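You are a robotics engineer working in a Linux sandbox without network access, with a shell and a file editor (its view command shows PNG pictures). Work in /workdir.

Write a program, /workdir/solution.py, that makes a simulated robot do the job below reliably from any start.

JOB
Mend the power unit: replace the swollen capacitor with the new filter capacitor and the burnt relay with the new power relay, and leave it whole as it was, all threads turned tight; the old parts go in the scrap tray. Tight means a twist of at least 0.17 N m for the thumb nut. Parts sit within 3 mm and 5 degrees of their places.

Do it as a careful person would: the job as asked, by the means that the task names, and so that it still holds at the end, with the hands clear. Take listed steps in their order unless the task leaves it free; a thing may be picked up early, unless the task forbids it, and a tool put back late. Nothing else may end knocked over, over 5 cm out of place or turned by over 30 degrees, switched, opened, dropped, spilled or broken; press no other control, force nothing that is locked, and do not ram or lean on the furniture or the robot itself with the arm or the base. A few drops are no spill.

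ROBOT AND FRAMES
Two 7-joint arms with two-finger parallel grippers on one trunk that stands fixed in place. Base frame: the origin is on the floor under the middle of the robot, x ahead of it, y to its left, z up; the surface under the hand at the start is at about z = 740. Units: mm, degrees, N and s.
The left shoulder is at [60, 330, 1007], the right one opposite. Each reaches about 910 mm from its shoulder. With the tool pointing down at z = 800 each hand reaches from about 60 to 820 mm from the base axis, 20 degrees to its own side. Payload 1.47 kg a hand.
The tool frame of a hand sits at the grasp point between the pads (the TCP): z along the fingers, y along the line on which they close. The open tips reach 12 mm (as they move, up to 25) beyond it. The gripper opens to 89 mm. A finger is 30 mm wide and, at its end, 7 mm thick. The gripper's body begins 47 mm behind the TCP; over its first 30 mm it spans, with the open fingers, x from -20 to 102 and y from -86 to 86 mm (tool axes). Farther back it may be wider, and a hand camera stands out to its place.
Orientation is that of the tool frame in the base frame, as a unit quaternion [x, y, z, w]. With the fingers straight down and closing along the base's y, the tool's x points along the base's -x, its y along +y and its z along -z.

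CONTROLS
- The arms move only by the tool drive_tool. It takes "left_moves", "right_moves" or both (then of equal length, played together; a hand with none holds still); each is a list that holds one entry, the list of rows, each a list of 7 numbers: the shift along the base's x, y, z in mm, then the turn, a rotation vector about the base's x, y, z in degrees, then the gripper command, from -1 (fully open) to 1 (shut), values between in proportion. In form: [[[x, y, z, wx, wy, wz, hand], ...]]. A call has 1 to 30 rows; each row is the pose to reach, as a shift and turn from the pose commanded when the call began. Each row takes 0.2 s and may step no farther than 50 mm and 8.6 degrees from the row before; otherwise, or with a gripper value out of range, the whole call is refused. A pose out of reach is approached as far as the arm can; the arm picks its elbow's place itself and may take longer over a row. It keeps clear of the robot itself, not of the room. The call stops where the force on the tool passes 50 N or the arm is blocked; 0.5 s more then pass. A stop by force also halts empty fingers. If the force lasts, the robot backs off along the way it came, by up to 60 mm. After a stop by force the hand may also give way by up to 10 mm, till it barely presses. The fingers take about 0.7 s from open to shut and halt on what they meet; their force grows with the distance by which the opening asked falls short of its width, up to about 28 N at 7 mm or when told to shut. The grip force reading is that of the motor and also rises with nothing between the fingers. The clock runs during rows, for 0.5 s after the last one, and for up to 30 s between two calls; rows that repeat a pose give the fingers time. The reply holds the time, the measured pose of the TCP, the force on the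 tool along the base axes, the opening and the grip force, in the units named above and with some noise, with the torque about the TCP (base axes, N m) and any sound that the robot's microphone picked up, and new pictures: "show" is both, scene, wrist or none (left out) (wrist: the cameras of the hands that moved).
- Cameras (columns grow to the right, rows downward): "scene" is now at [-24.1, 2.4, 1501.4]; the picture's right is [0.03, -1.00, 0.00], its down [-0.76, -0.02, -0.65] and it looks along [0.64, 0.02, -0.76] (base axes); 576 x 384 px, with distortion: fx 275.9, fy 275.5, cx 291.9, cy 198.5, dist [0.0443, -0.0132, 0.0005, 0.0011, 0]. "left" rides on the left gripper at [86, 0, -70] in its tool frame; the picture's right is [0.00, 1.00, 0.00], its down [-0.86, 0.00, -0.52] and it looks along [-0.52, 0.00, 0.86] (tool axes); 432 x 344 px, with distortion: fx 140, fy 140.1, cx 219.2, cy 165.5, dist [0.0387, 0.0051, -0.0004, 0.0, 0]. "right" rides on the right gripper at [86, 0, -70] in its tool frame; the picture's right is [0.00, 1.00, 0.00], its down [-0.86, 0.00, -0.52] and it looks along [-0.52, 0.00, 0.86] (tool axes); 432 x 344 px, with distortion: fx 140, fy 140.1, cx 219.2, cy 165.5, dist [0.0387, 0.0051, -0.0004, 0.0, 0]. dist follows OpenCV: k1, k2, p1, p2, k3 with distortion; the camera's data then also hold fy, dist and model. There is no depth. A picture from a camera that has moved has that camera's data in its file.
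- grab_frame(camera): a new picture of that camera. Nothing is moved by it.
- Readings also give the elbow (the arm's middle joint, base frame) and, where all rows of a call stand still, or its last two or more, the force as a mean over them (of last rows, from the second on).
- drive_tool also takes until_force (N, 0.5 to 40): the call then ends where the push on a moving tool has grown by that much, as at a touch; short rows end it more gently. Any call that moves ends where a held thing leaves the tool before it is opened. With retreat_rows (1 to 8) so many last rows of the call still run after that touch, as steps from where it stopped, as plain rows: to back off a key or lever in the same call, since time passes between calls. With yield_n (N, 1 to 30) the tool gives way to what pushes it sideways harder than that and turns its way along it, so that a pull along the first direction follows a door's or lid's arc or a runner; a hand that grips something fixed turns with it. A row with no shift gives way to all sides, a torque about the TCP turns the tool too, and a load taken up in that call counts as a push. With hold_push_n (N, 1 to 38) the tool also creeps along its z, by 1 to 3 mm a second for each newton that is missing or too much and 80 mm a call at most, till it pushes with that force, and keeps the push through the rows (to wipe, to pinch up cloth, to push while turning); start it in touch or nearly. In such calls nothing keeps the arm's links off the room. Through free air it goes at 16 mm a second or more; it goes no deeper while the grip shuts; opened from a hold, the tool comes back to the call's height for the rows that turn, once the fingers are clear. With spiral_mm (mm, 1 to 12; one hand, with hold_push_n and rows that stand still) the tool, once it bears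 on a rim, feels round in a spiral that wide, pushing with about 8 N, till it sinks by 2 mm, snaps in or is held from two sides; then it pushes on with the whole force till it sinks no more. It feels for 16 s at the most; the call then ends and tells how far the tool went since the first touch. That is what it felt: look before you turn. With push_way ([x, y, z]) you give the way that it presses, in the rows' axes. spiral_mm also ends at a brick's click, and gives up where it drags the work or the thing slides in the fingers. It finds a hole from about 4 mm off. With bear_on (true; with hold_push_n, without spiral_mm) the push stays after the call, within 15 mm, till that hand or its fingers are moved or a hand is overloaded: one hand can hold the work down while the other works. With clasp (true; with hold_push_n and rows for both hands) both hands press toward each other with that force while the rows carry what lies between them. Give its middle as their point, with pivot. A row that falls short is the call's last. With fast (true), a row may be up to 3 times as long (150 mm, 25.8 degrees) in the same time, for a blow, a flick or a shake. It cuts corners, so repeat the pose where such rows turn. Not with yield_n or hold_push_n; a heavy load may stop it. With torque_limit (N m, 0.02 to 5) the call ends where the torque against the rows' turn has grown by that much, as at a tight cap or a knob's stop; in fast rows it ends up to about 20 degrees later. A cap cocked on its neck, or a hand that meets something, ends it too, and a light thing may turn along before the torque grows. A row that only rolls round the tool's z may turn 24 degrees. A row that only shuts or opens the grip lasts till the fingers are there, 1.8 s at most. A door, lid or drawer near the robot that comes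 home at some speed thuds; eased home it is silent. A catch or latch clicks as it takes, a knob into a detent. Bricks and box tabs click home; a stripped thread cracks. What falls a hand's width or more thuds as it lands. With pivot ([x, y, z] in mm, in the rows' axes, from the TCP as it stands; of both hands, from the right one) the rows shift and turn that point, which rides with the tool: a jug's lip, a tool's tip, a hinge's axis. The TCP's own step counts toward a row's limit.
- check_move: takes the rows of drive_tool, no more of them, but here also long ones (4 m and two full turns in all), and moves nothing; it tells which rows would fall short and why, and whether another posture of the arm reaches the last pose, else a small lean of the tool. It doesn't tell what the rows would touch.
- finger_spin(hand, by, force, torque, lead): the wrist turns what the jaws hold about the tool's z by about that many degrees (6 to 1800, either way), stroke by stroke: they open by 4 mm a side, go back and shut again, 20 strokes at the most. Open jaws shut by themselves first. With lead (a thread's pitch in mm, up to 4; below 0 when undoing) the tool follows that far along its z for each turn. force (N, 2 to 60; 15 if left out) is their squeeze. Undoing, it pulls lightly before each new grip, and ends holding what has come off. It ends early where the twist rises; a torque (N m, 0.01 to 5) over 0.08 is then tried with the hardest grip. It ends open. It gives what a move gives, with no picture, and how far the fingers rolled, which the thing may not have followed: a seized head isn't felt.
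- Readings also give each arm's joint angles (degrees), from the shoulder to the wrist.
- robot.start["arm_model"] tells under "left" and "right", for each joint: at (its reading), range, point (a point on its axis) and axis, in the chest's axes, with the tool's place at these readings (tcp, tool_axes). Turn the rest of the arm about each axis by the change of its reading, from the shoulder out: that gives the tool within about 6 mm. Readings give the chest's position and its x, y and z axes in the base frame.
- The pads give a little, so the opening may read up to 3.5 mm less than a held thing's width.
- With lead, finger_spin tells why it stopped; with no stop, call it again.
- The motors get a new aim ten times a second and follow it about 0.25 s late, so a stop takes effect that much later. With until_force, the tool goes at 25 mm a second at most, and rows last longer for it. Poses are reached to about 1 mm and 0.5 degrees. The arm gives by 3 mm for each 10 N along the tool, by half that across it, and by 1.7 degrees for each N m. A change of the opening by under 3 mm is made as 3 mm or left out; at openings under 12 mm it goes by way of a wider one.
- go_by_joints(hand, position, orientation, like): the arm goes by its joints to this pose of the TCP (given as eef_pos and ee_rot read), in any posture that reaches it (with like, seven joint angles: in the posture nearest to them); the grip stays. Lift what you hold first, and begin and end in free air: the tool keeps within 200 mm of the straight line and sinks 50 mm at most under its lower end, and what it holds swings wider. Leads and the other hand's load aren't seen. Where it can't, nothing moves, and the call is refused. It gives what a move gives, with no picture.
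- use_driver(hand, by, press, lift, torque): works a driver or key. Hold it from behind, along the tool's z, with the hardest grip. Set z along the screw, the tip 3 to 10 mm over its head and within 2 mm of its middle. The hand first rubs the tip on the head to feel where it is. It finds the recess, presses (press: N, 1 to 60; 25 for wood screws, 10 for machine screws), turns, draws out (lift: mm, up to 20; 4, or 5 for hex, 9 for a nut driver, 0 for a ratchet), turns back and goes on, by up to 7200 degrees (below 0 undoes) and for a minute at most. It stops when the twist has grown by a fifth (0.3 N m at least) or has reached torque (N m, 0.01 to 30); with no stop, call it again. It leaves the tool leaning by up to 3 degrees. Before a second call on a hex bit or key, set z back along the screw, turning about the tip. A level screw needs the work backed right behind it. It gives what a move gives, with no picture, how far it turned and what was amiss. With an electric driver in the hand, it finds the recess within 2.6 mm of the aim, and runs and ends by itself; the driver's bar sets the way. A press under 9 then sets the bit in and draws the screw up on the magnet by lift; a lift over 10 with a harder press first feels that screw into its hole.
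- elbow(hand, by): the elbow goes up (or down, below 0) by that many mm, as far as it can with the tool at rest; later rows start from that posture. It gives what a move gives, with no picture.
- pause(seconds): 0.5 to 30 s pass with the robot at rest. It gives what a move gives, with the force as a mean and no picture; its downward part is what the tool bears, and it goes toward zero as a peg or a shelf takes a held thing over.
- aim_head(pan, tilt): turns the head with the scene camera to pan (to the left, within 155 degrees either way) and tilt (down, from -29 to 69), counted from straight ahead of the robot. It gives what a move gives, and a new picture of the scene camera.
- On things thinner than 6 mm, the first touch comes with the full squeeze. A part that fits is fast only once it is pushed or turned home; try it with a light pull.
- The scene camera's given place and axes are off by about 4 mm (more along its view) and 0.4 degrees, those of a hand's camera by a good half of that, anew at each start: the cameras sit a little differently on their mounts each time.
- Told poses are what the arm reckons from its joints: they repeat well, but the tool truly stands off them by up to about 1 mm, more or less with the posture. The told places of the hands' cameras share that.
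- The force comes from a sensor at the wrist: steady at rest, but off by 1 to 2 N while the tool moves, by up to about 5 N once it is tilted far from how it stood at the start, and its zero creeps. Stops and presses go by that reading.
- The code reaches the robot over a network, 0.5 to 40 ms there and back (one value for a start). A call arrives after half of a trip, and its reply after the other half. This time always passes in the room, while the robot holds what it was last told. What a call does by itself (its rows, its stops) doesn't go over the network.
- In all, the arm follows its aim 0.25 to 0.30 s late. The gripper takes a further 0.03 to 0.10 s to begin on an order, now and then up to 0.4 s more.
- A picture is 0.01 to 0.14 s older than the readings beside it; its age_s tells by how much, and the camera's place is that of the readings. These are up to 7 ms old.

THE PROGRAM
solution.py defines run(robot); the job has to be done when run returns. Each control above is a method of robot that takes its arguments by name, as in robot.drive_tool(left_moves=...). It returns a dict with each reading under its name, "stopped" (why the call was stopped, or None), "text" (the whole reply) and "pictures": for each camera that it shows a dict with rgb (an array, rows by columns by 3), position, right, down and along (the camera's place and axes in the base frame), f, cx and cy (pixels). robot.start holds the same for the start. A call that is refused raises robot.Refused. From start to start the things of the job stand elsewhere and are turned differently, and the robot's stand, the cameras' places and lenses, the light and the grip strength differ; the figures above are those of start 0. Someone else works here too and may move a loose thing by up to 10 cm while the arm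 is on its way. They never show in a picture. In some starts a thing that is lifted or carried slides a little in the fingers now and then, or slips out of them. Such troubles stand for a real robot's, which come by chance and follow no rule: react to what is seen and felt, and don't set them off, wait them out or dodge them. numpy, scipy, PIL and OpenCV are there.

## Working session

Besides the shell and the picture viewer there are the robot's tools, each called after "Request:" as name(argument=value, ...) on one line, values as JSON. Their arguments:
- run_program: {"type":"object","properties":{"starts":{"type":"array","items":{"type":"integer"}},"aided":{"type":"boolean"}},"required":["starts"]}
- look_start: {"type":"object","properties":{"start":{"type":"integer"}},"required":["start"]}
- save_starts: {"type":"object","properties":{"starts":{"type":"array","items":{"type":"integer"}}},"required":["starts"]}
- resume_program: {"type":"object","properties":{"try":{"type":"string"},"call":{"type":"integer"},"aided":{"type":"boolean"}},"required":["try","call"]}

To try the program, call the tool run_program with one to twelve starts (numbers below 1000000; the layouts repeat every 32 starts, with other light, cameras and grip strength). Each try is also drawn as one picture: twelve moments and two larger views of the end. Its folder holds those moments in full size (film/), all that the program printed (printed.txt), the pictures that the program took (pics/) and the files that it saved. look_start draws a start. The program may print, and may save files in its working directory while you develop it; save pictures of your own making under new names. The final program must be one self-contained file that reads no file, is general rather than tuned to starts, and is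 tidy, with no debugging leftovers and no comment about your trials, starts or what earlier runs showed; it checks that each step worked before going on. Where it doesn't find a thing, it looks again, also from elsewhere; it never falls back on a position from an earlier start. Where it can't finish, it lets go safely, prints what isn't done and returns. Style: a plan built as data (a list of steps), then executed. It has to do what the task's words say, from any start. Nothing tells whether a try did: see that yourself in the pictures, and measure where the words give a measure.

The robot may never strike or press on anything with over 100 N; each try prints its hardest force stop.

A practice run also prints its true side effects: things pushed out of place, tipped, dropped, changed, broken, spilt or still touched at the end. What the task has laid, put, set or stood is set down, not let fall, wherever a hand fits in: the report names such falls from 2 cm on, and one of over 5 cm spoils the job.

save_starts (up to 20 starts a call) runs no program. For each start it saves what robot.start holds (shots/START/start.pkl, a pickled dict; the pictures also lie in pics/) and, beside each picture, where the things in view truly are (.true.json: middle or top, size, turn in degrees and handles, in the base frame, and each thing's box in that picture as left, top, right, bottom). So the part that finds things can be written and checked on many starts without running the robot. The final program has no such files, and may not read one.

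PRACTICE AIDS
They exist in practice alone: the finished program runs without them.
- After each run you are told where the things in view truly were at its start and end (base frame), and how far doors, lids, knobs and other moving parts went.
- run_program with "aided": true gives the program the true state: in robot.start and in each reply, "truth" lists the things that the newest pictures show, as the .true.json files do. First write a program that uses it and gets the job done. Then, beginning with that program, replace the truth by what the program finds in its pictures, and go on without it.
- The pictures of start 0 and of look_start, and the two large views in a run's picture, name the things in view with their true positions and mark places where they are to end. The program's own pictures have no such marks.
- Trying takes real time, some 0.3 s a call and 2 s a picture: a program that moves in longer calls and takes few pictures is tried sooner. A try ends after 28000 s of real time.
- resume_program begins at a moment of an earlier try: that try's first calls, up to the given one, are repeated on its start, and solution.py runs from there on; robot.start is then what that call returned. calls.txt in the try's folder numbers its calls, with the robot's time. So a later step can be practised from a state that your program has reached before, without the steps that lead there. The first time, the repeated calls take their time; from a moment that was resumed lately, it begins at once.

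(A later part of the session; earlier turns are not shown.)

```bash
cd /workdir; cat dev/src/50_skills.py dev/src/90_plan.py
```

```text
# ---------------------------------------------------------------- picking up and setting down

STAND_OFF = 55.0
CARRY = TABLE + 160.0


def withdraw(arm):
    """Let go of anything that isn't properly held, and back away from the work."""
    if not arm.held and arm.command > 0.9:
        arm.open(min(arm.width + 16, OPEN))
    near = arm.hand_gap([arm.aim], arm.rig.obstacles()) < 25 or apart(arm.aim, arm.other.aim) < 120
    back = arm.aim @ shift(z=-50 * near)
    arm.move(back, raised(back, max(CARRY - back[2, 3], 0)), step=15)


def choose_grasp(rig, arm, piece, purpose):
    """The handiest grasp that has room and is in reach, with the opening for it; or None."""
    boxes, roomy = rig.room() + rig.obstacles(piece, floor=0), 0

    def cost(grasp):
        return grasp[0] + 0.05 * np.linalg.norm(rotvec(grasp[1] @ inv(FINGERS_DOWN)))

    for _, tool in sorted(piece.grasps(purpose), key=cost):
        way = [tool @ shift(z=-back) for back in (STAND_OFF, STAND_OFF / 2, 0)]
        opening = next((piece.width + play for play in (24, 18, 12)
                        if arm.hand_gap(way, boxes, piece.width + play) > 1), None)
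        if opening and arm.reaches(*way, width=opening):
            return tool, opening
        roomy += bool(opening)
        if roomy > 25:
            break
    return None


def pick_up(rig, arm, piece, purpose):
    """Take a loose piece, whose pose is known, from above and lift it. Tells whether the hand can get at it."""
    for _ in range(5):
        grasp = None if piece.fitted else choose_grasp(rig, arm, piece, purpose)
        if not grasp:
            return False
        tool, opening = grasp
        ready = tool @ shift(z=-STAND_OFF)
        if apart(ready, arm.aim) < 8 and np.linalg.norm(rotvec(ready @ inv(arm.aim))) < 10:
            break
        arm.open(opening)
        arm.travel(ready, [tool])
        rig.measure(piece, arm.look())
    else:
        raise Slipped(f"the {piece.name} can't be made out well enough")
    arm.go(ready)
    if arm.feel(tool) > 7:
        raise Slipped(f"the {arm.side} hand met something on its way to the {piece.name}")
    arm.shut()
    if not arm.grips(piece):
        raise Slipped(f"the {arm.side} hand missed the {piece.name}")
    arm.hold(piece, purpose=purpose)
    arm.go(raised(arm.aim, 70), step=12)
    if piece.is_new:
        rig.regrip(arm, arm.look())
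    return True


def set_down(rig, arm, pose):
    """Lower the held piece to this pose till it rests, let go and lift the hand."""
    piece = arm.held
    tool = pose @ inv(piece.grip)
    arm.travel(raised(tool, 70), [tool])
    arm.go(raised(tool, 26), step=15)
    if not 2 < arm.feel(raised(tool, -16), force=3, step=3) < 27:
        rig.taken.append(box(pose, (-10, 10), (-10, 10), (-20, 20)))
        arm.go(raised(tool, 70), step=15)
        rig.regrip(arm, arm.look())
        raise Slipped(f"the {piece.name} didn't come to rest where it should")
    arm.move(arm.pose)
    arm.open(piece.width + 16)
    arm.go(raised(arm.aim, 70), step=15)


def lay_aside(rig, arm, wish=(100, 50), yaws=(0, 30, -30, 60, -60, 90, -90, 120, -120, 150, -150, 180)):
    """Set the held piece down on bare table near the wished spot, turned by one of these yaws.

    At yaw 0 it is as on the unit or, if it lies, has its pins toward the robot.
    """
    piece, boxes = arm.held, rig.room() + rig.obstacles(floor=-5)
    ahead = heading(piece.resting(0, 0, 0, 0)[:3, 2 if abs(piece.up[2]) < 0.5 else 0])
    for pose in rig.free_poses(piece, rig.on_table(*wish)[:2], [yaw - ahead for yaw in yaws])[:600:3]:
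        way = [raised(pose, up) @ inv(piece.grip) for up in (70, 0)]
        if arm.hand_gap(way, boxes, piece.width + 16) > 1 and arm.reaches(*way):
            return set_down(rig, arm, pose)
    raise Failed(f"there is no free spot for the {piece.name}")


def hover(rig, arm, tool_for):
    """Bring a hand over a place on the unit and measure the unit from there. Gives the last view."""
    rig.park(arm.other)
    for _ in range(4):
        rig.find(rig.unit)
        arm.travel(at_height(tool_for(), CARRY), [tool_for()])
        view = arm.look()
        if rig.measure(rig.unit, view) < 12:
            return view
    raise Slipped("the power unit can't be made out well enough")


def take_out(rig, arm, piece):
    """Grip a piece that sits on the unit, spin it loose if it is the nut, and draw it straight up."""
    def tool():
        return piece.place @ piece.head_grasp()

    arm.open()
    hover(rig, arm, tool)
    arm.open(piece.width + 20)
    arm.go(raised(tool(), piece.depth + 12))
    if arm.feel(tool()) > 3:
        raise Slipped(f"the {arm.side} hand met something on its way to the {piece.name}")
    arm.shut()
    if not arm.grips(piece):
        piece.seen, piece.fitted = None, not piece.fell
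        raise Slipped(f"the {arm.side} hand missed the {piece.name}")
    if piece.name == "thumb nut" and not any("come off" in arm.spin(by=-1800, lead=-0.5) for _ in range(8)):
        raise Slipped("the thumb nut doesn't come off")
    arm.hold(piece, arm.pose @ inv(piece.head_grasp()))
    arm.go(raised(arm.aim, 24), step=3)
    arm.go(at_height(arm.aim, CARRY), step=15)


def fetch(rig, arm, piece):
    """Get a piece into this hand for use. If the hand can't take it as it lies, lay it better first."""
    for _ in range(5):
        rig.find(piece)
        for hand in (arm, arm.other):
            if not (piece.holder or piece.fitted) and rig.inspect(hand, piece):
                any(pick_up(rig, hand, piece, purpose) for purpose in ("use", "tip", "move")[hand is not arm:])
        if piece.fitted:
            return take_out(rig, rig.right if piece.pins else rig.left, piece)
        if not piece.holder:
            raise Slipped(f"neither hand can get at the {piece.name}")
        if piece.purpose == "use":
            return None
        lay_aside(rig, piece.holder)
    raise Slipped(f"the {piece.name} won't come to lie well")


# ---------------------------------------------------------------- from hand to hand

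def taking_pose(part, pose):
    """The right hand's pose for taking the offered part by its head, as deep as the left hand allows; or None."""
    left = part.holder
    theirs, ours = hand_balls(part.width), np.vstack([hand_balls(part.width + play) for play in (0, 10, 22)])
    for depth in np.arange(21.0, 9.0, -0.5):
        tool = pose @ part.head_grasp(depth)
        between = np.linalg.norm(carry(tool, ours[:, :3])[:, None] - carry(left.pose, theirs[:, :3]), axis=-1)
        if (between - ours[:, 3:] - theirs[:, 3]).min() > 2:
            return tool
    return None


def offering_pose(rig, part):
    """A pose in which the left hand shows the part's head to the right hand, and both arms have room."""
    left, right, boxes = rig.left, rig.right, rig.room() + rig.obstacles()
    level = turn(x=180) @ aligning(-part.grip[:3, 2], (1, 0, 0))
    level = shift(*-carry(level @ part.grip, part.bounds[0].pose[:3, 3])) @ level
    for spot in ((85, 0, 160), (85, -70, 180), (55, 50, 200)):
        for bearing, dip in ((60, 20), (80, 20), (40, 20), (90, 0)):
            for roll in (0, 45, -45, 90, -90):
                tool = shift(*rig.on_table(*spot)) @ turn(z=bearing) @ turn(y=dip) @ turn(x=roll) @ level
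                ways = [[tool @ part.grip @ turn(z=angle) @ part.head_grasp(depth) for depth in (-15, 21)]
                        for angle in (0, 90, 180, 270)]
                if (left.hand_gap([tool], boxes) > 15 and right.hand_gap(sum(ways, []), boxes) > 10
                        and left.reaches(tool, tool @ shift(z=-50)) and all(right.reaches(*way) for way in ways)):
                    return tool
    raise Slipped(f"there is no room to pass the {part.name} from hand to hand")


def read_key(rig, part, view):
    """Turn the held part's frame so that its key mark is at -y. Tells whether the view shows that mark."""
    holder = part.holder
    pose = rig.held_pose(part, view, (1.5, 1.5, 1.5, 1, 1.2, 1)) if apart(view.tool, holder.pose) > 1 else part.pose
    angle = (read_stripe if part.is_round else read_label)(view, pose)
    if angle is not None and part.is_round:
        fine, _ = snap(part.shape + STRIPE, pose @ turn(z=angle), [view], (0.3, 0.3, 0.1, 0.1, 0.1, 5), pose)
        angle = rotvec(inv(pose) @ fine)[2]
    if angle is not None:
        part.grip = part.grip @ turn(z=angle)
    return angle is not None


def hand_over(rig, part):
    """The right hand takes the part from the left one by its head, with the key mark under one finger."""
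    left, right = rig.left, rig.right
    tool = offering_pose(rig, part)
    left.travel(tool, [tool @ shift(z=-50)])
    right.open(part.width + 22)
    view = left.look()
    rig.regrip(left, view)
    if part.is_round:
        viewpoints = [over(0, 0, part.length + 40, 90 + angle) for angle in (60, -60, 120, -120, 180, 0)]
    else:
        viewpoints = [turn(z=angle) @ part.head_grasp(-15) for angle in (0, 90, -90, 180)]
    while not read_key(rig, part, view):
        if not viewpoints:
            raise Slipped(f"the {part.name}'s key mark can't be made out")
        right.travel(part.pose @ viewpoints.pop(0))
        view = right.look()
    ready = part.pose @ part.head_grasp(-15)
    if apart(view.tool, ready) > 3:
        right.travel(ready, [part.pose @ part.head_grasp(21)])
        view = right.look()
    pose = rig.held_pose(part, view, (1, 1, 1, 0.3, 0.5, 0.3))
    tool = taking_pose(part, pose)
    if tool is None:
        withdraw(right)
        rig.park(right)
        lay_aside(rig, left)
        raise Slipped(f"too little of the {part.name} stands out of the left hand")
    right.go(shift(*26 * pose[:3, 2]) @ tool)
    if right.feel(tool) > 3:
        raise Slipped(f"the right hand met something on its way to the {part.name}")
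    right.shut()
    if not right.grips(part):
        raise Slipped(f"the right hand missed the {part.name}")
    left.open(part.width + 22)
    right.hold(part, pose)
    left.go(left.aim @ shift(z=-50))
    rig.park(left)


# ---------------------------------------------------------------- fitting pieces to the unit

class Seating:
    """Feeling a held piece into its place. Offsets are (x, y, yaw) from that place; heights are over the seat."""

    def __init__(self, rig, piece):
        arm = piece.holder
        self.arm, self.piece = arm, piece
        view = hover(rig, arm, lambda: shift(x=-25 * bool(piece.pins)) @ self.tool(0))
        rig.regrip(arm, view)
        if piece.pins:
            rig.refine_by_sockets(view)
        arm.go(at_height(self.tool(0), CARRY))
        arm.go(self.tool(35), step=15)
        rig.regrip(arm, arm.look())
        self.zero, self.slack, self.clear, self.offset = arm.steady_force(), arm.torque, 17.0, (0, 0, 0)

    def tool(self, height, offset=(0, 0, 0)):
        x, y, yaw = offset
        return self.piece.place @ flat(x, y, height, yaw) @ inv(self.piece.grip)

    @property
    def height(self):
        return (self.piece.pose - self.piece.place)[2, 3]

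    @property
    def yaw(self):
        return rotvec(inv(self.piece.place) @ self.piece.pose)[2]

    def turned(self, by):
        """The tool's aim, turned about the piece's upright axis."""
        axis = shift(*self.piece.pose[:3, 3])
        return axis @ turn(z=by) @ inv(axis) @ self.arm.aim

    def touch(self, offset):
        """Come down at this offset till the piece meets something. Gives its height."""
        lifted = raised(self.arm.aim, max(self.clear - self.height, 0))
        self.arm.move(lifted, self.tool(self.clear, offset), step=8)
        if not self.arm.feel(self.tool(-4, offset), force=3, step=2) or self.height > 15:
            raise Slipped(f"the {self.piece.name} didn't meet the unit where it should")
        self.clear = max(self.height + 4, 11)
        return self.height

    def sweep(self, yaw):
        """Turn the piece toward this yaw under a light push. Gives the yaw at which it catches, or None."""
        turns = np.linspace(0, yaw - self.yaw, int(abs(yaw - self.yaw) / 1.25) + 2)[1:]
        stopped = self.arm.move(*map(self.turned, turns), hold_push_n=4, push_way=[0, 0, -1], torque_limit=0.06)
        self.arm.rig.check_holds()
        return self.yaw if stopped else None

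    def let_go(self):
        self.arm.move(self.arm.pose)
        self.arm.open(self.piece.width + 16)
        self.piece.fitted = True
        self.arm.go(at_height(self.arm.aim, CARRY), step=15)


def find_slots(seating):
    """Turn a part to and fro on its socket, here and there, till its pins are caught from both sides."""
    swing = 20 if seating.piece.is_round else 6
    for x, y in ((0, 0), (2, 0), (-2, 0), (0, 1.6), (0, -1.6), (4, 0), (-4, 0)):
        seating.touch((x, y, swing / 2))
        low, high = seating.sweep(-swing), seating.sweep(swing)
        if low is None and high is not None:
            low = seating.sweep(-swing)
        if None not in (low, high) and high - low < 10:
            return seating.arm.move(seating.turned((low + high) / 2 - seating.yaw), hold=2)
    raise Slipped(f"the {seating.piece.name} found no way into its socket")


def plug(rig, part):
    """Feel the part's pins into the socket, push it home and try it with a light pull."""
    seating, arm = Seating(rig, part), part.holder
    part.purpose = "move"  # Should this fail, the part is laid down and taken afresh.
    find_slots(seating)
    entered = seating.height
    for _ in range(24):
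        force, twist = arm.force - seating.zero, (arm.torque - seating.slack)[2]
        if "snap" in str(rig.reply.get("heard")) or force[2] > 32:
            break
        arm.move(shift(*0.3 * force[:2], -1.5) @ seating.turned(10 * twist), hold=2)
    seated = seating.height
    arm.move(raised(arm.pose, 2.5), step=3, hold=3)
    if seated > entered - 4.5 or seating.height > seated + 2:
        raise Slipped(f"the {part.name} didn't snap home")
    seating.let_go()


def thread_on_stud(seating, step):
    """Touch the stud's top beside the piece's hole, then feel about till the piece sinks lower than that."""
    top = seating.touch((0, 5, 0))
    for x, y in sorted(grid((-3, 4), (-2, 3), 0, 1).reshape(-1, 3)[:, :2], key=lambda at: at @ (at * (1, 1.5))):
        if seating.touch((step * x, step * y, 0)) < top - 1:
            return step * x, step * y
    raise Slipped(f"the {seating.piece.name} found no way onto the stud")


def cover(rig, guard):
    """Feel the guard over the stud, then turn it a little till it drops over its pegs."""
    seating = Seating(rig, guard)
    x, y = thread_on_stud(seating, 1.6)
    for yaw in (1.5, -1.5, 3, -3, 4.5, -4.5, None):
        if seating.height < 2:
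            return seating.let_go()
        if yaw:
            seating.clear = seating.height + 2
            seating.touch((x, y, yaw))
    raise Slipped("the guard won't go down over its pegs")


TIGHT = 0.17


def tighten(arm, nut):
    """Run the nut down its thread, and try with a slow turn that it bears more than the twist that is asked for."""
    for _ in range(8):
        if "twist" not in arm.spin(by=1800, lead=1, torque=1.5 * TIGHT):
            continue
        arm.shut()
        if not arm.grips(nut):
            break
        start, slack = arm.aim, arm.torque[2]
        stopped = arm.move(*[start @ turn(z=angle) for angle in np.arange(1.0, 16.0)], torque_limit=1.25 * TIGHT)
        twist = abs(arm.torque[2] - slack)
        arm.open(nut.width + 16)
        if stopped or twist > 1.15 * TIGHT:
            return
    raise Slipped("the thumb nut doesn't come tight")


# ---------------------------------------------------------------- the steps of the job

def survey(rig):
    """Find the table, then the unit and all that stands round it."""
    arms = (rig.left, rig.right)
    if not rig.table:
        rig.table = find_table([arm.view_of(rig.robot.start["pictures"][arm.side]) for arm in arms])
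    for nudge in (shift(z=-40), shift(x=60), shift(x=-120)):
        if not rig.table:
            rig.right.go(nudge @ rig.right.aim)
            rig.table = find_table([arm.look() for arm in arms])
    if not rig.table:
        raise Failed("the table is nowhere to be seen")
    needed = [thing for thing in rig.things if not thing.fitted]
    for views in rig.overviews():
        for thing in needed:
            if thing.pose is None and (thing is rig.unit or rig.unit.pose is not None):
                rig.spot(thing, views)
        if all(thing.pose is not None for thing in needed if thing is not rig.poster):
            return
    raise Failed("not to be seen: " + ", ".join(thing.name for thing in needed if thing.pose is None))


def take_off(rig, arm, piece):
    """Take the nut or the guard off the unit, and stand it on the table."""
    rig.find(piece)
    if piece.holder or distance_to(rig.unit.boxes(), corners(piece.boxes()[0])).min() < 15:
        fetch(rig, arm, piece)
        lay_aside(rig, arm, *(((95, -45), (0, 180)) if piece.is_round else ((85, -150), (0, -45, -90, 45))))


def pull(rig, arm, part):
    """Pull an old part from its socket."""
    if part.fitted:
        take_out(rig, arm, part)


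def view_tray(rig, arm):
    view = rig.inspect(arm, rig.tray, 150)
    if not view:
        raise Slipped("the scrap tray is out of reach")
    return view


def tray_has_gained(rig, arm):
    """Look into the tray, and tell whether there is more scrap in it than at the last look."""
    arm.open()
    view, points = view_tray(rig, arm), grid((-60, 61), (-45, 46), 18, 3)
    scrap = points[view.shows("brown", carry(rig.tray.pose, points)) > 0.3]
    if len(scrap) < len(rig.scrap) + 30:
        return False
    rig.scrap = scrap
    return True


def discard(rig, arm, part):
    """Set an old part down on a free spot in the tray."""
    if part.pose is None and tray_has_gained(rig, arm):
        return
    fetch(rig, arm, part)
    view_tray(rig, arm)
    tray, boxes = rig.tray.pose, rig.room() + rig.obstacles(floor=-5)
    spots = grid((-40, 41), (-20, 21), 0, 10).reshape(-1, 3)
    room = np.linalg.norm(spots[:, None, :2] - rig.scrap[:, :2], axis=-1)
    room = np.sort(np.c_[room, np.full((len(spots), 4), 45)], 1)[:, 3]
    along = wrap(heading(tray[:3, 0]) - heading(-arm.pose[:3, 0]), 180)
    for spot in spots[np.argsort(0.2 * np.linalg.norm(spots, axis=1) - room)]:
        for yaw in (along, wrap(along + 90, 180)):
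            pose = part.resting(*carry(tray, spot)[:2], TABLE + TRAY_FLOOR, yaw)
            way = [raised(pose, up) @ inv(part.grip) for up in (70, 0)]
            if arm.hand_gap(way, boxes, part.width + 16) > -2 and arm.reaches(*way):
                set_down(rig, arm, pose)
                part.seen = None
                if tray_has_gained(rig, arm):
                    return
                raise Slipped(f"the {part.name} isn't in the scrap tray")
    raise Slipped("there is no free spot in the scrap tray")


def renew(rig, arm, part):
    """Plug a new part into its socket."""
    fetch(rig, arm.other, part)
    if part.holder is not arm:
        hand_over(rig, part)
    plug(rig, part)


def put_back(rig, arm, guard):
    """Put the guard back over the parts."""
    fetch(rig, arm, guard)
    cover(rig, guard)


def screw_on(rig, arm, nut):
    """Start the nut on its stud and turn it tight."""
    fetch(rig, arm, nut)
    nut.grip = nut.grip @ turn(z=heading(nut.grip[1, :3]) - 90)
    thread_on_stud(Seating(rig, nut), 2.2)
    nut.holder, nut.fitted, arm.held = None, True, None
    tighten(arm, nut)
    arm.go(at_height(arm.aim, CARRY), step=15)


def stand_clear(rig):
    for arm in (rig.right, rig.left):
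        rig.park(arm)


# The steps after a vital one can't be taken unless it has worked.
Step = namedtuple("Step", "what action hand piece vital", defaults=[None, None, True])
PLAN = [
    Step("find the unit, the tray and the new parts", survey),
    Step("take the thumb nut off", take_off, "left", "thumb nut"),
    Step("take the guard off", take_off, "left", "guard"),
    Step("pull the swollen capacitor", pull, "right", "swollen capacitor"),
    Step("put the swollen capacitor in the scrap tray", discard, "right", "swollen capacitor", vital=False),
    Step("plug in the filter capacitor", renew, "right", "filter capacitor"),
    Step("pull the burnt relay", pull, "right", "burnt relay"),
    Step("put the burnt relay in the scrap tray", discard, "right", "burnt relay", vital=False),
    Step("plug in the power relay", renew, "right", "power relay"),
    Step("put the guard back", put_back, "left", "guard"),
    Step("screw the thumb nut tight", screw_on, "left", "thumb nut"),
    Step("take the hands clear", stand_clear),
]
ATTEMPTS = 6


def carry_out(rig, step):
    """Do a step. Each attempt goes on from what the one before has left."""
    arguments = (getattr(rig, step.hand), rig.pieces[step.piece]) if step.piece else ()
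    for _ in range(ATTEMPTS):
        try:
            return step.action(rig, *arguments)
        except Slipped as trouble:
            print(f"{step.what}: {trouble}")
            for arm in (rig.right, rig.left):
                withdraw(arm)
    raise Failed(f"{ATTEMPTS} attempts went wrong")


def let_go_safely(rig):
    """Set down whatever the hands hold, and take them away."""
    for arm in (rig.right, rig.left):
        try:
            withdraw(arm)
            if arm.held:
                lay_aside(rig, arm)
            rig.park(arm)
        except (Slipped, Failed) as trouble:
            print(f"clearing the {arm.side} hand: {trouble}")


def run(robot):
    rig, undone = Rig(robot), list(PLAN)
    for step in PLAN:
        try:
            carry_out(rig, step)
            undone.remove(step)
        except Failed as trouble:
            print(f"Can't {step.what}: {trouble}.")
            if rig.table:
                let_go_safely(rig)
            if step.vital:
                break
    print("Not done: " + "; ".join(step.what for step in undone) if undone else "The power unit is mended.")
```

```bash
cd /workdir; cat dev/dbg.py dev/quick.py dev/resume.py dev/parts.py dev/fake.py dev/show.py dev/vis.py dev/sub.py; ls runs | tail -12
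```

```text
# ================= DEV LOGGING =================
import pickle, time, traceback, sys, builtins
_log = open("log.txt", "w", buffering=1)
def print(*a, **k):
    builtins.print(*a, file=_log)
    if isinstance(a[0], str) and not a[0].startswith(("[", " ", "=")): builtins.print(*a)
np.set_printoptions(precision=1, suppress=True, linewidth=200)
_D = dict(n=0, calls=0, truth={}, fits=[])
_NAMES = {"guard": "vented guard"}
def _t(rig): return "[%d %.0fs]" % (_D["calls"], rig.reply["time_s"])
_call = Rig.call
def _call2(s, name, **kw):
    try: r = _call(s, name, **kw); _D["calls"] += 1
    except s.robot.Refused as e:
        print(_t(s), "REFUSED", name, e, getattr(s, kw.get("hand", "left")).joints, {k: np.array(v) for k, v in kw.items() if k != "hand"}); raise
    a = s.left if kw.get("hand") == "left" or "left_moves" in kw else s.right
    if "path" in _D and a.held: _D["path"].append(a.held.middle)
    ex = {k: v for k, v in s.reply.items() if 'joints allow' not in k and not k.startswith(('left_', 'right_', 'hardest', 'stops so', 'chest', 'head', 'time', 'text', 'pictures', 'truth', 'stopped', 'arm_model'))}
    if ex or (r and 'force on the tool changed' not in r and 'torque grew' not in r): print(_t(s), name, str(ex)[:150], str(r)[:110], 'z %.1f w %.1f' % (a.pose[2, 3], a.width))
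    return r
Rig.call = _call2
def _slim(rig): return {k: v for k, v in rig.reply.items() if k not in ("pictures", "text")}
def _state(rig):
    return dict(reply=_slim(rig), table=rig.table, scrap=rig.scrap, taken=[tuple(b) for b in rig.taken], calls=_D["calls"],
                things={t.name: (t.seen, t.fitted, t.holder and t.holder.side, getattr(t, "grip", None)) for t in rig.things},
                more={t.name: {k: getattr(t, k, None) for k in ("recalled", "fell", "purpose", "up")} for t in rig.things},
                arms={a.side: (a.aim, a.command, a.mounts) for a in (rig.left, rig.right)}, overview=[getattr(v, "raw", None) for v in rig.overview], n=_D["n"], start=_D["start"])
_wd = withdraw
def withdraw(arm):
    if arm.side == "right": pickle.dump(_state(arm.rig), open("trouble%03d.pkl" % _D["calls"], "wb"))
    _wd(arm)
def _look(s):
    s.rest(1)
    rep = s.rig.robot.grab_frame(camera=s.side); _D["calls"] += 1
    _D["truth"] = {t['name']: t for t in rep.get('truth', [])}; _D["n"] += 1
    n = len(s.mounts); v = s.view_of(rep["pictures"][s.side]); v.n = _D["n"]; v.raw = (rep["pictures"][s.side], v.tool, v.width, inv(v.tool) @ v.pose)
    if len(s.mounts) > n: print("   mount", s.side, (inv(NOMINAL_MOUNT) @ s.mounts[-1][0])[:3, 3], "%.2f" % s.mounts[-1][1])
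    pickle.dump(dict(reply=_slim(s.rig), pic=rep["pictures"][s.side], truth=_D["truth"], tool=s.pose, w=s.width, side=s.side, mount=inv(v.tool) @ v.pose, table=s.rig.table, call=_D["calls"],
                     state={t.name: (t.pose, t.fitted, t.holder and t.holder.side) for t in s.rig.things}, other=s.other.pose, full=dict(_state(s.rig), overview=None)), open("v%03d.pkl" % v.n, "wb"))
    return v
Arm.look = _look
def _err(thing, pose, axes=LEVEL):
    t = _D["truth"].get(_NAMES.get(thing.name, thing.name))
    if pose is None: return "none"
    c = carry(pose, (0, 0, (thing.length - thing.pins) / 2) if isinstance(thing, Piece) else (0, 0, 45 if 'unit' in thing.name else 11))
    lies = abs(pose[2, 2]) < 0.7
    yaw = heading(-pose[:3, 2]) if lies else heading(pose[:3, 0]) - 90 * ('tray' not in thing.name)
    out = "at %s yaw %.1f tilt %.0f" % (c, yaw, np.degrees(np.arccos(np.clip(pose[2, 2], -1, 1))))
    if t: out += " ERR %s yaw %.1f (tilt %s)" % ((c - t['centre']) @ axes[:3, :3], wrap(yaw - t['yaw']), t['tilt'])
    return out
_settle = Rig._settle
def _settle2(s, thing, pose, views, *a, **k):
    r = _settle(s, thing, pose, views, *a, **k); _D["fits"].append(round(float(r[1]), 2)); return r
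Rig._settle = _settle2
_spot = Rig.spot
def _spot2(s, thing, views, *a, **k):
    _D["fits"] = []; t = time.process_time(); r = _spot(s, thing, views, *a, **k)
    print(_t(s), "v%d" % getattr(views[-1], 'n', 0), "spot", thing.name, _err(thing, thing.seen), sorted(_D["fits"])[::-1][:3], "%.1fs" % (time.process_time() - t))
    pickle.dump((thing.name, thing.seen), open("f%03d_%s.pkl" % (getattr(views[-1], 'n', 0), thing.name[:7].replace(' ', '_')), "wb")); return r
Rig.spot = _spot2
_held = Rig.held_pose
def _held2(s, piece, view, *a):
    _D["fits"] = []; r = _held(s, piece, view, *a); ax = piece.holder.pose
    print(_t(s), "v%d" % view.n, "held", piece.name, "moved", (carry(r, piece.shape.middle) - carry(piece.pose, piece.shape.middle)) @ ax[:3, :3], rotvec(r @ inv(piece.pose)) @ ax[:3, :3], _D["fits"], "ERR" + _err(piece, r, ax).partition("ERR")[2])
    pickle.dump((piece.name, r), open("f%03d_%s.pkl" % (view.n, piece.name[:7].replace(' ', '_')), "wb")); return r
Rig.held_pose = _held2
_rk = read_key
def read_key(rig, part, view):
    g = part.grip; r = _rk(rig, part, view); print("   key", r, "%.1f" % rotvec(inv(g) @ part.grip)[2]); return r
def _srep(s, what):
    p = inv(s.piece.place) @ s.piece.pose; t = [t for t in s.arm.rig.reply.get("truth", []) if t["name"] == _NAMES.get(s.piece.name, s.piece.name)]
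    print("  ", _t(s.arm.rig), what, "xyh", p[:3, 3], "rot", rotvec(p), "F", s.arm.force - s.zero, "T", np.round(1000 * (s.arm.torque - s.slack)), t and (t[0]["centre"], t[0]["yaw"], t[0]["tilt"]))
_tc = Seating.touch
def _tc2(s, o):
    r = _tc(s, o); _srep(s, "touch %s" % np.array(o, float)); return r
Seating.touch = _tc2
_sw = Seating.sweep
def _sw2(s, o):
    r = _sw(s, o); _srep(s, "sweep %s -> %s" % (o, r and round(r, 1))); return r
Seating.sweep = _sw2
_tn = Seating.turned
def _tn2(s, by):
    if sys._getframe(1).f_code.co_name == "plug": _srep(s, "push")
    return _tn(s, by)
Seating.turned = _tn2
_rs = Rig.refine_by_sockets
def _rs2(s, v):
    u = s.unit.pose; _rs(s, v); print("   sockets", (s.unit.pose - u)[:3, 3])
Rig.refine_by_sockets = _rs2
_lg = Seating.let_go
def _lg2(s):
    _srep(s, "let go"); _lg(s)
Seating.let_go = _lg2
_shut = Arm.shut
def _shut2(s):
    r = _shut(s); print(_t(s.rig), "shut", s.side, r, "grip", s._reading("gripper_force"), s.force); return r
Arm.shut = _shut2
_co = carry_out
def carry_out(rig, step):
    pickle.dump(_state(rig), open("step%02d.pkl" % PLAN.index(step), "wb"))
    t = time.time(); print("==", step.what, _t(rig)); _co(rig, step); print("   real %.0fs" % (time.time() - t))
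_tv = Arm.travel
def _tv2(s, *a, **k):
    _D["path"] = []; c = _D["calls"]
    try: _tv(s, *a, **k)
    finally:
        P = np.array(_D.pop("path"))
        if len(P) and _D["calls"] - c > 1: print("   carried in", _D["calls"] - c, "calls: least x over edge %.0f, top %.0f" % (P[:, 0].min() - s.rig.table[0][0], P[:, 2].max() - TABLE))
Arm.travel = _tv2
_pu = pick_up
def pick_up(rig, arm, piece, purpose):
    r = _pu(rig, arm, piece, purpose)
    if r or purpose != "tip": print("   pick", arm.side, purpose, r, r and rotvec(inv(arm.aim) @ FINGERS_DOWN))
    return r
_mv = Arm.move
def _mv2(s, *g, **k):
    t0 = s.torque; r = _mv(s, *g, **k)
    if "torque_limit" in k and "hold_push_n" not in k: print("   tight test", r and r[:60], t0 * 1000, s.torque * 1000)
    return r
Arm.move = _mv2
_thg = tray_has_gained
def tray_has_gained(rig, arm):
    n = len(rig.scrap); r = _thg(rig, arm); print("   tray", n, len(rig.scrap), r); return r
_run = run
def run(robot):
    _D["start"] = {k: v for k, v in robot.start.items() if k != "pictures"}
    try: _run(robot)
    except Exception: print(traceback.format_exc())

_spin = Arm.spin
def _spin2(s, **o):
    if o["by"] < 0 and not _D.get("spun"):
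        _D["spun"] = 1; w = s.width; op = 1 - 2 * 34 / OPEN; k = s.side + "_moves"
        room = s.rig.reply[s.side + " joints allow a turn about the tool's z of"]; lo, hi = max(min(room) + 20, -156), min(max(room) - 20, 156)
        print("   room", room)
        def rows(a, b, z0, z1, g):
            n = int(np.ceil(abs(b - a) / 23.5)); return [(a + (b - a) * i / n, z0 + (z1 - z0) * i / n, g) for i in range(1, n + 1)] + [(b, z1, g)]
        def play(rs, a0, z0):
            r = s.rig.call("drive_tool", **{k: [[[0, 0, z - z0, 0, 0, float(wrap(-(a - a0))), g] for a, z, g in rs]]})
            if r: print("   quick stop", r)
        play([(0, 0, op)] + rows(0, hi, 0, 0, op), 0, 0); z = 0; n = int(1700 // (hi - lo))
        for i in range(n):
            dz = (hi - lo) / 360
            play([(hi, z, 1)] + rows(hi, lo, z, z + dz, 1), hi, z); z += dz
            play([(lo, z, op)] + rows(lo, hi if i < n - 1 else 0, z, z, op), lo, z)
        s.aim = s.pose; s.command = op
    return _spin(s, **o)
Arm.spin = _spin2
def tighten(arm, nut):
    arm.spin(by=150, lead=1)

def resumed(robot, path):
    st = pickle.load(open("/workdir/runs/" + path, "rb"))
    if "full" in st: st = st["full"]
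    _D.update(start=st["start"], calls=st["calls"], n=st["n"])
    class Stub: start = st["start"]
    g = Rig(Stub); g.robot, g.reply = robot, st["reply"]
    g.table = st['table']; g.scrap = st['scrap']; g.taken = [Box(*b) for b in st['taken']]
    for t in g.things:
        t.seen, t.fitted, h, t.grip = st['things'][t.name]
        t.__dict__.update(st.get("more", {}).get(t.name, dict(purpose="use")))
        if h: t.holder = getattr(g, h); t.holder.held = t
    for a in (g.left, g.right): a.aim, a.command, a.mounts = st['arms'][a.side]
    for raw in st["overview"] or []:
        v = View(*raw).without_hand(); v.raw = raw; g.overview.append(v)
    return g
def truth(rig, name, what=""):
    t = [t for t in rig.reply.get("truth", []) if t["name"] == name]
    print("   T", _t(rig), what, t and (t[0]["centre"], t[0]["yaw"], t[0]["tilt"]), "L", rig.left.force, rig.left.width, "R", rig.right.force, rig.right.width)
def go_on(robot, path, first, last=None):
    g = resumed(robot, path)
    global Rig
    PLAN_ALL = list(PLAN)
    for step in PLAN_ALL[first:last]:
        try: carry_out(g, step)
        except Failed as trouble:
            print(f"Can't {step.what}: {trouble}."); break
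def roll_of(rig, part, what=""):
    t = [t for t in rig.reply.get("truth", []) if t["name"] == part.name]
    if not t: return print("   no truth", what)
    t = t[0]; P = part.pose; rs = np.arange(-40, 40, .2); h = np.array([heading(-(P @ turn(z=r))[:3, 1]) for r in rs]); k = np.abs(wrap(h - t["yaw"])).argmin()
    print("   R", _t(rig), what, "roll %.1f" % rs[k], "tilt %.1f/%d" % (np.degrees(np.arccos(np.clip(P[2, 2], -1, 1))), t["tilt"]), (t["centre"] - carry(P, (0, 0, (part.length - part.pins) / 2))) @ P[:3, :3], "g", P[2, :3], "w", part.holder.width)

def try_part(rig, arm, part):
    fetch(rig, arm.other, part)
    if part.holder is not arm: hand_over(rig, part)
    view = hover(rig, arm, lambda: shift(x=-25, z=45) @ part.place @ inv(part.grip)); rig.regrip(arm, view); roll_of(rig, part)
    view_tray(rig, arm)
    set_down(rig, arm, part.resting(*carry(rig.tray.pose, (30 if part.is_round else -30, 0, 0))[:2], TABLE + TRAY_FLOOR, 0)); part.seen = None
PLAN[1:] = [Step("cap", try_part, "right", "filter capacitor", False), Step("relay", try_part, "right", "power relay", False)]
from show import *
class FR:
    class Refused(Exception): pass
def rig_at(r,n,s):
    v,d=load(r,n); R=FR(); R.start=dict(start(s%32)); g=Rig(R); g.table=d['table']
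    for t in g.things:
        pose,fitted,holder=d['state'][t.name]; t.seen=pose; t.fitted=fitted
        if holder: a=getattr(g,holder); t.holder=a; a.held=t; t.grip=inv(d['tool'] if holder==d['side'] else d['other'])@pose
    if 'reply' in d: g.reply=d['reply']; g.left.aim=g.left.pose; g.right.aim=g.right.pose
    for a in (g.left,g.right): a.mounts=[(d['mount'],1)]*6
    return g,v,d
def why(arm,*poses,width=None):
    f=arm.chain.postures(poses[0],arm.joints); way=[p for a,b in zip(poses,poses[1:]) for p in poses_between(a,b,25,10)]
    P=arm.chain.follow(f,[poses[0]]+way); room=arm.rig.room(); hand=arm.balls(width)
    for q in P[::4]:
        m,r=arm.chain.balls(q,hand); r=r+arm.LINK_MARGIN*(np.arange(len(r))<10); G=np.array([(distance_to([b],m)-r).min(0) for b in room]); k=np.unravel_index(G.argmin(),G.shape)
        print(np.round(q[-1]),'play %.0f gap %.0f box %d ball %d'%(arm.chain.play(q).min(),G.min(),k[0],k[1]))
def restore(g,st):
    g.table=st['table']; g.scrap=st['scrap']; g.taken=[Box(*b) for b in st['taken']]
    for t in g.things:
        t.seen,t.fitted,h,t.grip=st['things'][t.name]
        if h: t.holder=getattr(g,h); t.holder.held=t
    for a in(g.left,g.right): a.aim,a.command,a.mounts=st['arms'][a.side]
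def rig_from(r,name):
    st=pickle.load(open(f'{rundir(r)}/{name}.pkl','rb')); s=int(rundir(r).split('start')[-1]); R=FR(); R.start=dict(start(s%32)); g=Rig(R); g.reply=st['reply']; restore(g,st)
    g.overview=[load(r,n)[0] for n in st['overview']]; return g
# usage: show.py run n[:size] ...   draws saved views with the fits made in them
from vis import *
SH={'power_u':UNIT,'scrap_t':TRAY,'poster':POSTER,'thumb_n':NUT,'guard':GUARD,'swollen':OLD_CAPACITOR,'burnt_r':OLD_RELAY,'filter_':CAPACITOR+STRIPE,'power_r':RELAY}
def rundir(r): return glob.glob(f'/workdir/runs/{r}*')[0]
def load(r,n):
    d=pickle.load(open(f'{rundir(r)}/v{n:03d}.pkl','rb')); return View(d['pic'],d['tool'],d['w'],d['mount']).without_hand(),d
if __name__=='__main__':
    ims=[]; r=None
    for a in sys.argv[1:]:
        if '_' in a: r=a; continue
        p=a.split(':'); n=int(p[0]); v,d=load(r,n)
        items=[(SH[f.split('/')[-1][5:-4]],pickle.load(open(f,'rb'))[1]) for f in sorted(glob.glob(f'{rundir(r)}/f{n:03d}_*'))]
        items=[i for i in items if i[1] is not None]; items.sort(key=lambda i:len(i[0].edges) if i[0] is not UNIT else 1e5)
        if len(p)>1:
            size=int(p[1]); c=(float(p[2]),float(p[3])) if len(p)>2 else None if items else (216,180)
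            ims.append(draw(v,items,size,400/size,centre=c,text=f'{r} {n}'))
        else: ims.append(draw(v,items,(432,344),1.25,centre=(216,172),text=f'{r} {n}'))
    sheet(ims,3 if any(':' not in a and '_' not in a for a in sys.argv[1:]) else 4)
# dev helpers: load the program's source and draw fits
import sys,glob,pickle,numpy as np,cv2
sys.path.insert(0,'/workdir/dev')
from truth import *
for f in sorted(glob.glob('/workdir/dev/src/*.py')): exec(compile(open(f).read(),f,'exec'))
np.set_printoptions(precision=2,suppress=True,linewidth=200)
def tool_of(st,side):
    T=shift(*st[side+'_eef_pos']); T[:3,:3]=Rot.from_quat(st[side+'_ee_rot']).as_matrix(); return T
def start_view(s,side,mount=None):
    st=start(s); return View(st['pictures'][side],tool_of(st,side),st[side+'_width'],NOMINAL_MOUNT if mount is None else mount)
def draw(view,items,size=70,sc=5,centre=None,text='',gamma=0.8,mask=False,image=None):
    """items: (shape,pose[,colour])"""
    c=view.pixels(carry(items[0][1],items[0][0].middle)) if centre is None else np.array(centre,float)
    w,h=(size,size) if np.isscalar(size) else size
    o=np.round(c-[w/2,h/2])
    M=np.array([[sc,0,-o[0]*sc+(sc-1)/2],[0,sc,-o[1]*sc+(sc-1)/2]])
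    src=view.rgb if image is None else image
    if mask: src=src*(0.6+0.4*view.clear[...,None])+0.25*(1-view.clear[...,None])*[0,1,0]
    im=cv2.warpAffine((np.clip(src*0.8,0,1)**gamma*255).astype('u1'),M,(int(w*sc),int(h*sc)),flags=cv2.INTER_CUBIC)
    for it in items:
        shape,pose=it[:2]; col=it[2] if len(it)>2 else (0,255,0)
        pts,ac,off,tr=edge_offsets(shape,pose,view,1.5)
        if not len(pts): continue
        for p,a,d,t in zip(view.pixels(carry(pose,pts)),ac,off,tr):
            q=M@[*p,1]; cv2.circle(im,(int(q[0]*16),int(q[1]*16)),14,col if abs(d)<0.75 and t>0.4 else (255,0,255),-1,cv2.LINE_AA,4)
    cv2.putText(im,text,(3,12),0,0.42,(255,255,0)); return im
def sheet(ims,cols,out='/workdir/v/m.png'):
    h=max(i.shape[0] for i in ims); w=max(i.shape[1] for i in ims)
    W=np.zeros((h*((len(ims)+cols-1)//cols),w*cols,3),'u1')
    for k,i in enumerate(ims): W[k//cols*h:k//cols*h+i.shape[0],k%cols*w:k%cols*w+i.shape[1]]=i
    cv2.imwrite(out,W[...,::-1])
M0={'left':NOMINAL_MOUNT@shift(-1.7,0.25,-0.45),'right':NOMINAL_MOUNT@shift(-0.63,-2.0,0.11)}
def told(p):
    T=shift(*p['position']); T[:3,:3]=np.array([p['right'],p['down'],p['along']]).T; return T
def old_view(name,side='right',w=89):
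    d=pickle.load(open(f'/workdir/runs/{name}.pkl','rb'))
    tool=d['tool'] if 'tool' in d else shift(*({'right':(0.1,1.5,0.2),'left':(-.8,-.5,.2)}[side]))@told(d['pic'])@inv(NOMINAL_MOUNT)
    return View(d['pic'],tool,d.get('w',w),M0[side])
def orth(v,U,z,xr,yr,res,step=10):
    xs=np.arange(xr[1],xr[0],-res); ys=np.arange(yr[1],yr[0],-res)
    X=carry(U,np.stack(np.broadcast_arrays(xs[:,None],ys[None,:],z),-1))
    im=(np.clip(v.read(v.rgb,v.pixels(X),cv2.INTER_CUBIC)*0.8,0,1)**0.8*255).astype('u1')
    for x in np.arange(np.ceil(xr[0]/step)*step,xr[1],step):
        r=int(round((xr[1]-x)/res)); cv2.putText(im,f'{x:.0f}',(0,r+4),0,0.35,(255,0,0))
        for y in np.arange(np.ceil(yr[0]/step)*step,yr[1],step): cv2.circle(im,(int(round((yr[1]-y)/res)),r),1,(0,255,0),-1)
    for y in np.arange(np.ceil(yr[0]/step)*step,yr[1],2*step): cv2.putText(im,f'{y:.0f}',(int(round((yr[1]-y)/res))-8,10),0,0.35,(255,0,0))
    return im

def lying(x,y,z,az):
    return flat(x,y,z,az)@turn(y=-90)@turn(z=90)
def true_part(T,name):
    t=T[name]; h=12 if 'cap' in name else 9
    return lying(*t['centre'],t['yaw'])@shift(z=-h)
import os
def mounts():
    if not os.path.exists('/workdir/dev/mounts.pkl'):
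        pickle.dump({(s,c):find_mount(start(s)['pictures'][c],start(s)[c+'_width'])[0] for s in range(32) for c in('left','right')},open('/workdir/dev/mounts.pkl','wb'))
    return pickle.load(open('/workdir/dev/mounts.pkl','rb'))
def sub(p,*pairs):
    p='/workdir/dev/'+(p if p=='dbg.py' else 'src/'+p); s=open(p).read()
    for a,b in pairs:
        assert s.count(a)==1,(s.count(a),a)
        s=s.replace(a,b)
    open(p,'w').write(s)
def between(p,a,b,new):
    p='/workdir/dev/'+(p if p=='dbg.py' else 'src/'+p); s=open(p).read(); i=s.index(a); j=s.index(b,i) if b else len(s)
    open(p,'w').write(s[:i]+new+s[j:])
019_start1
020_start1
021_start1
022_start0
023_start0
024_start0
025_start2
026_start2
027_start10
027_start15
027_start25
027_start9
```

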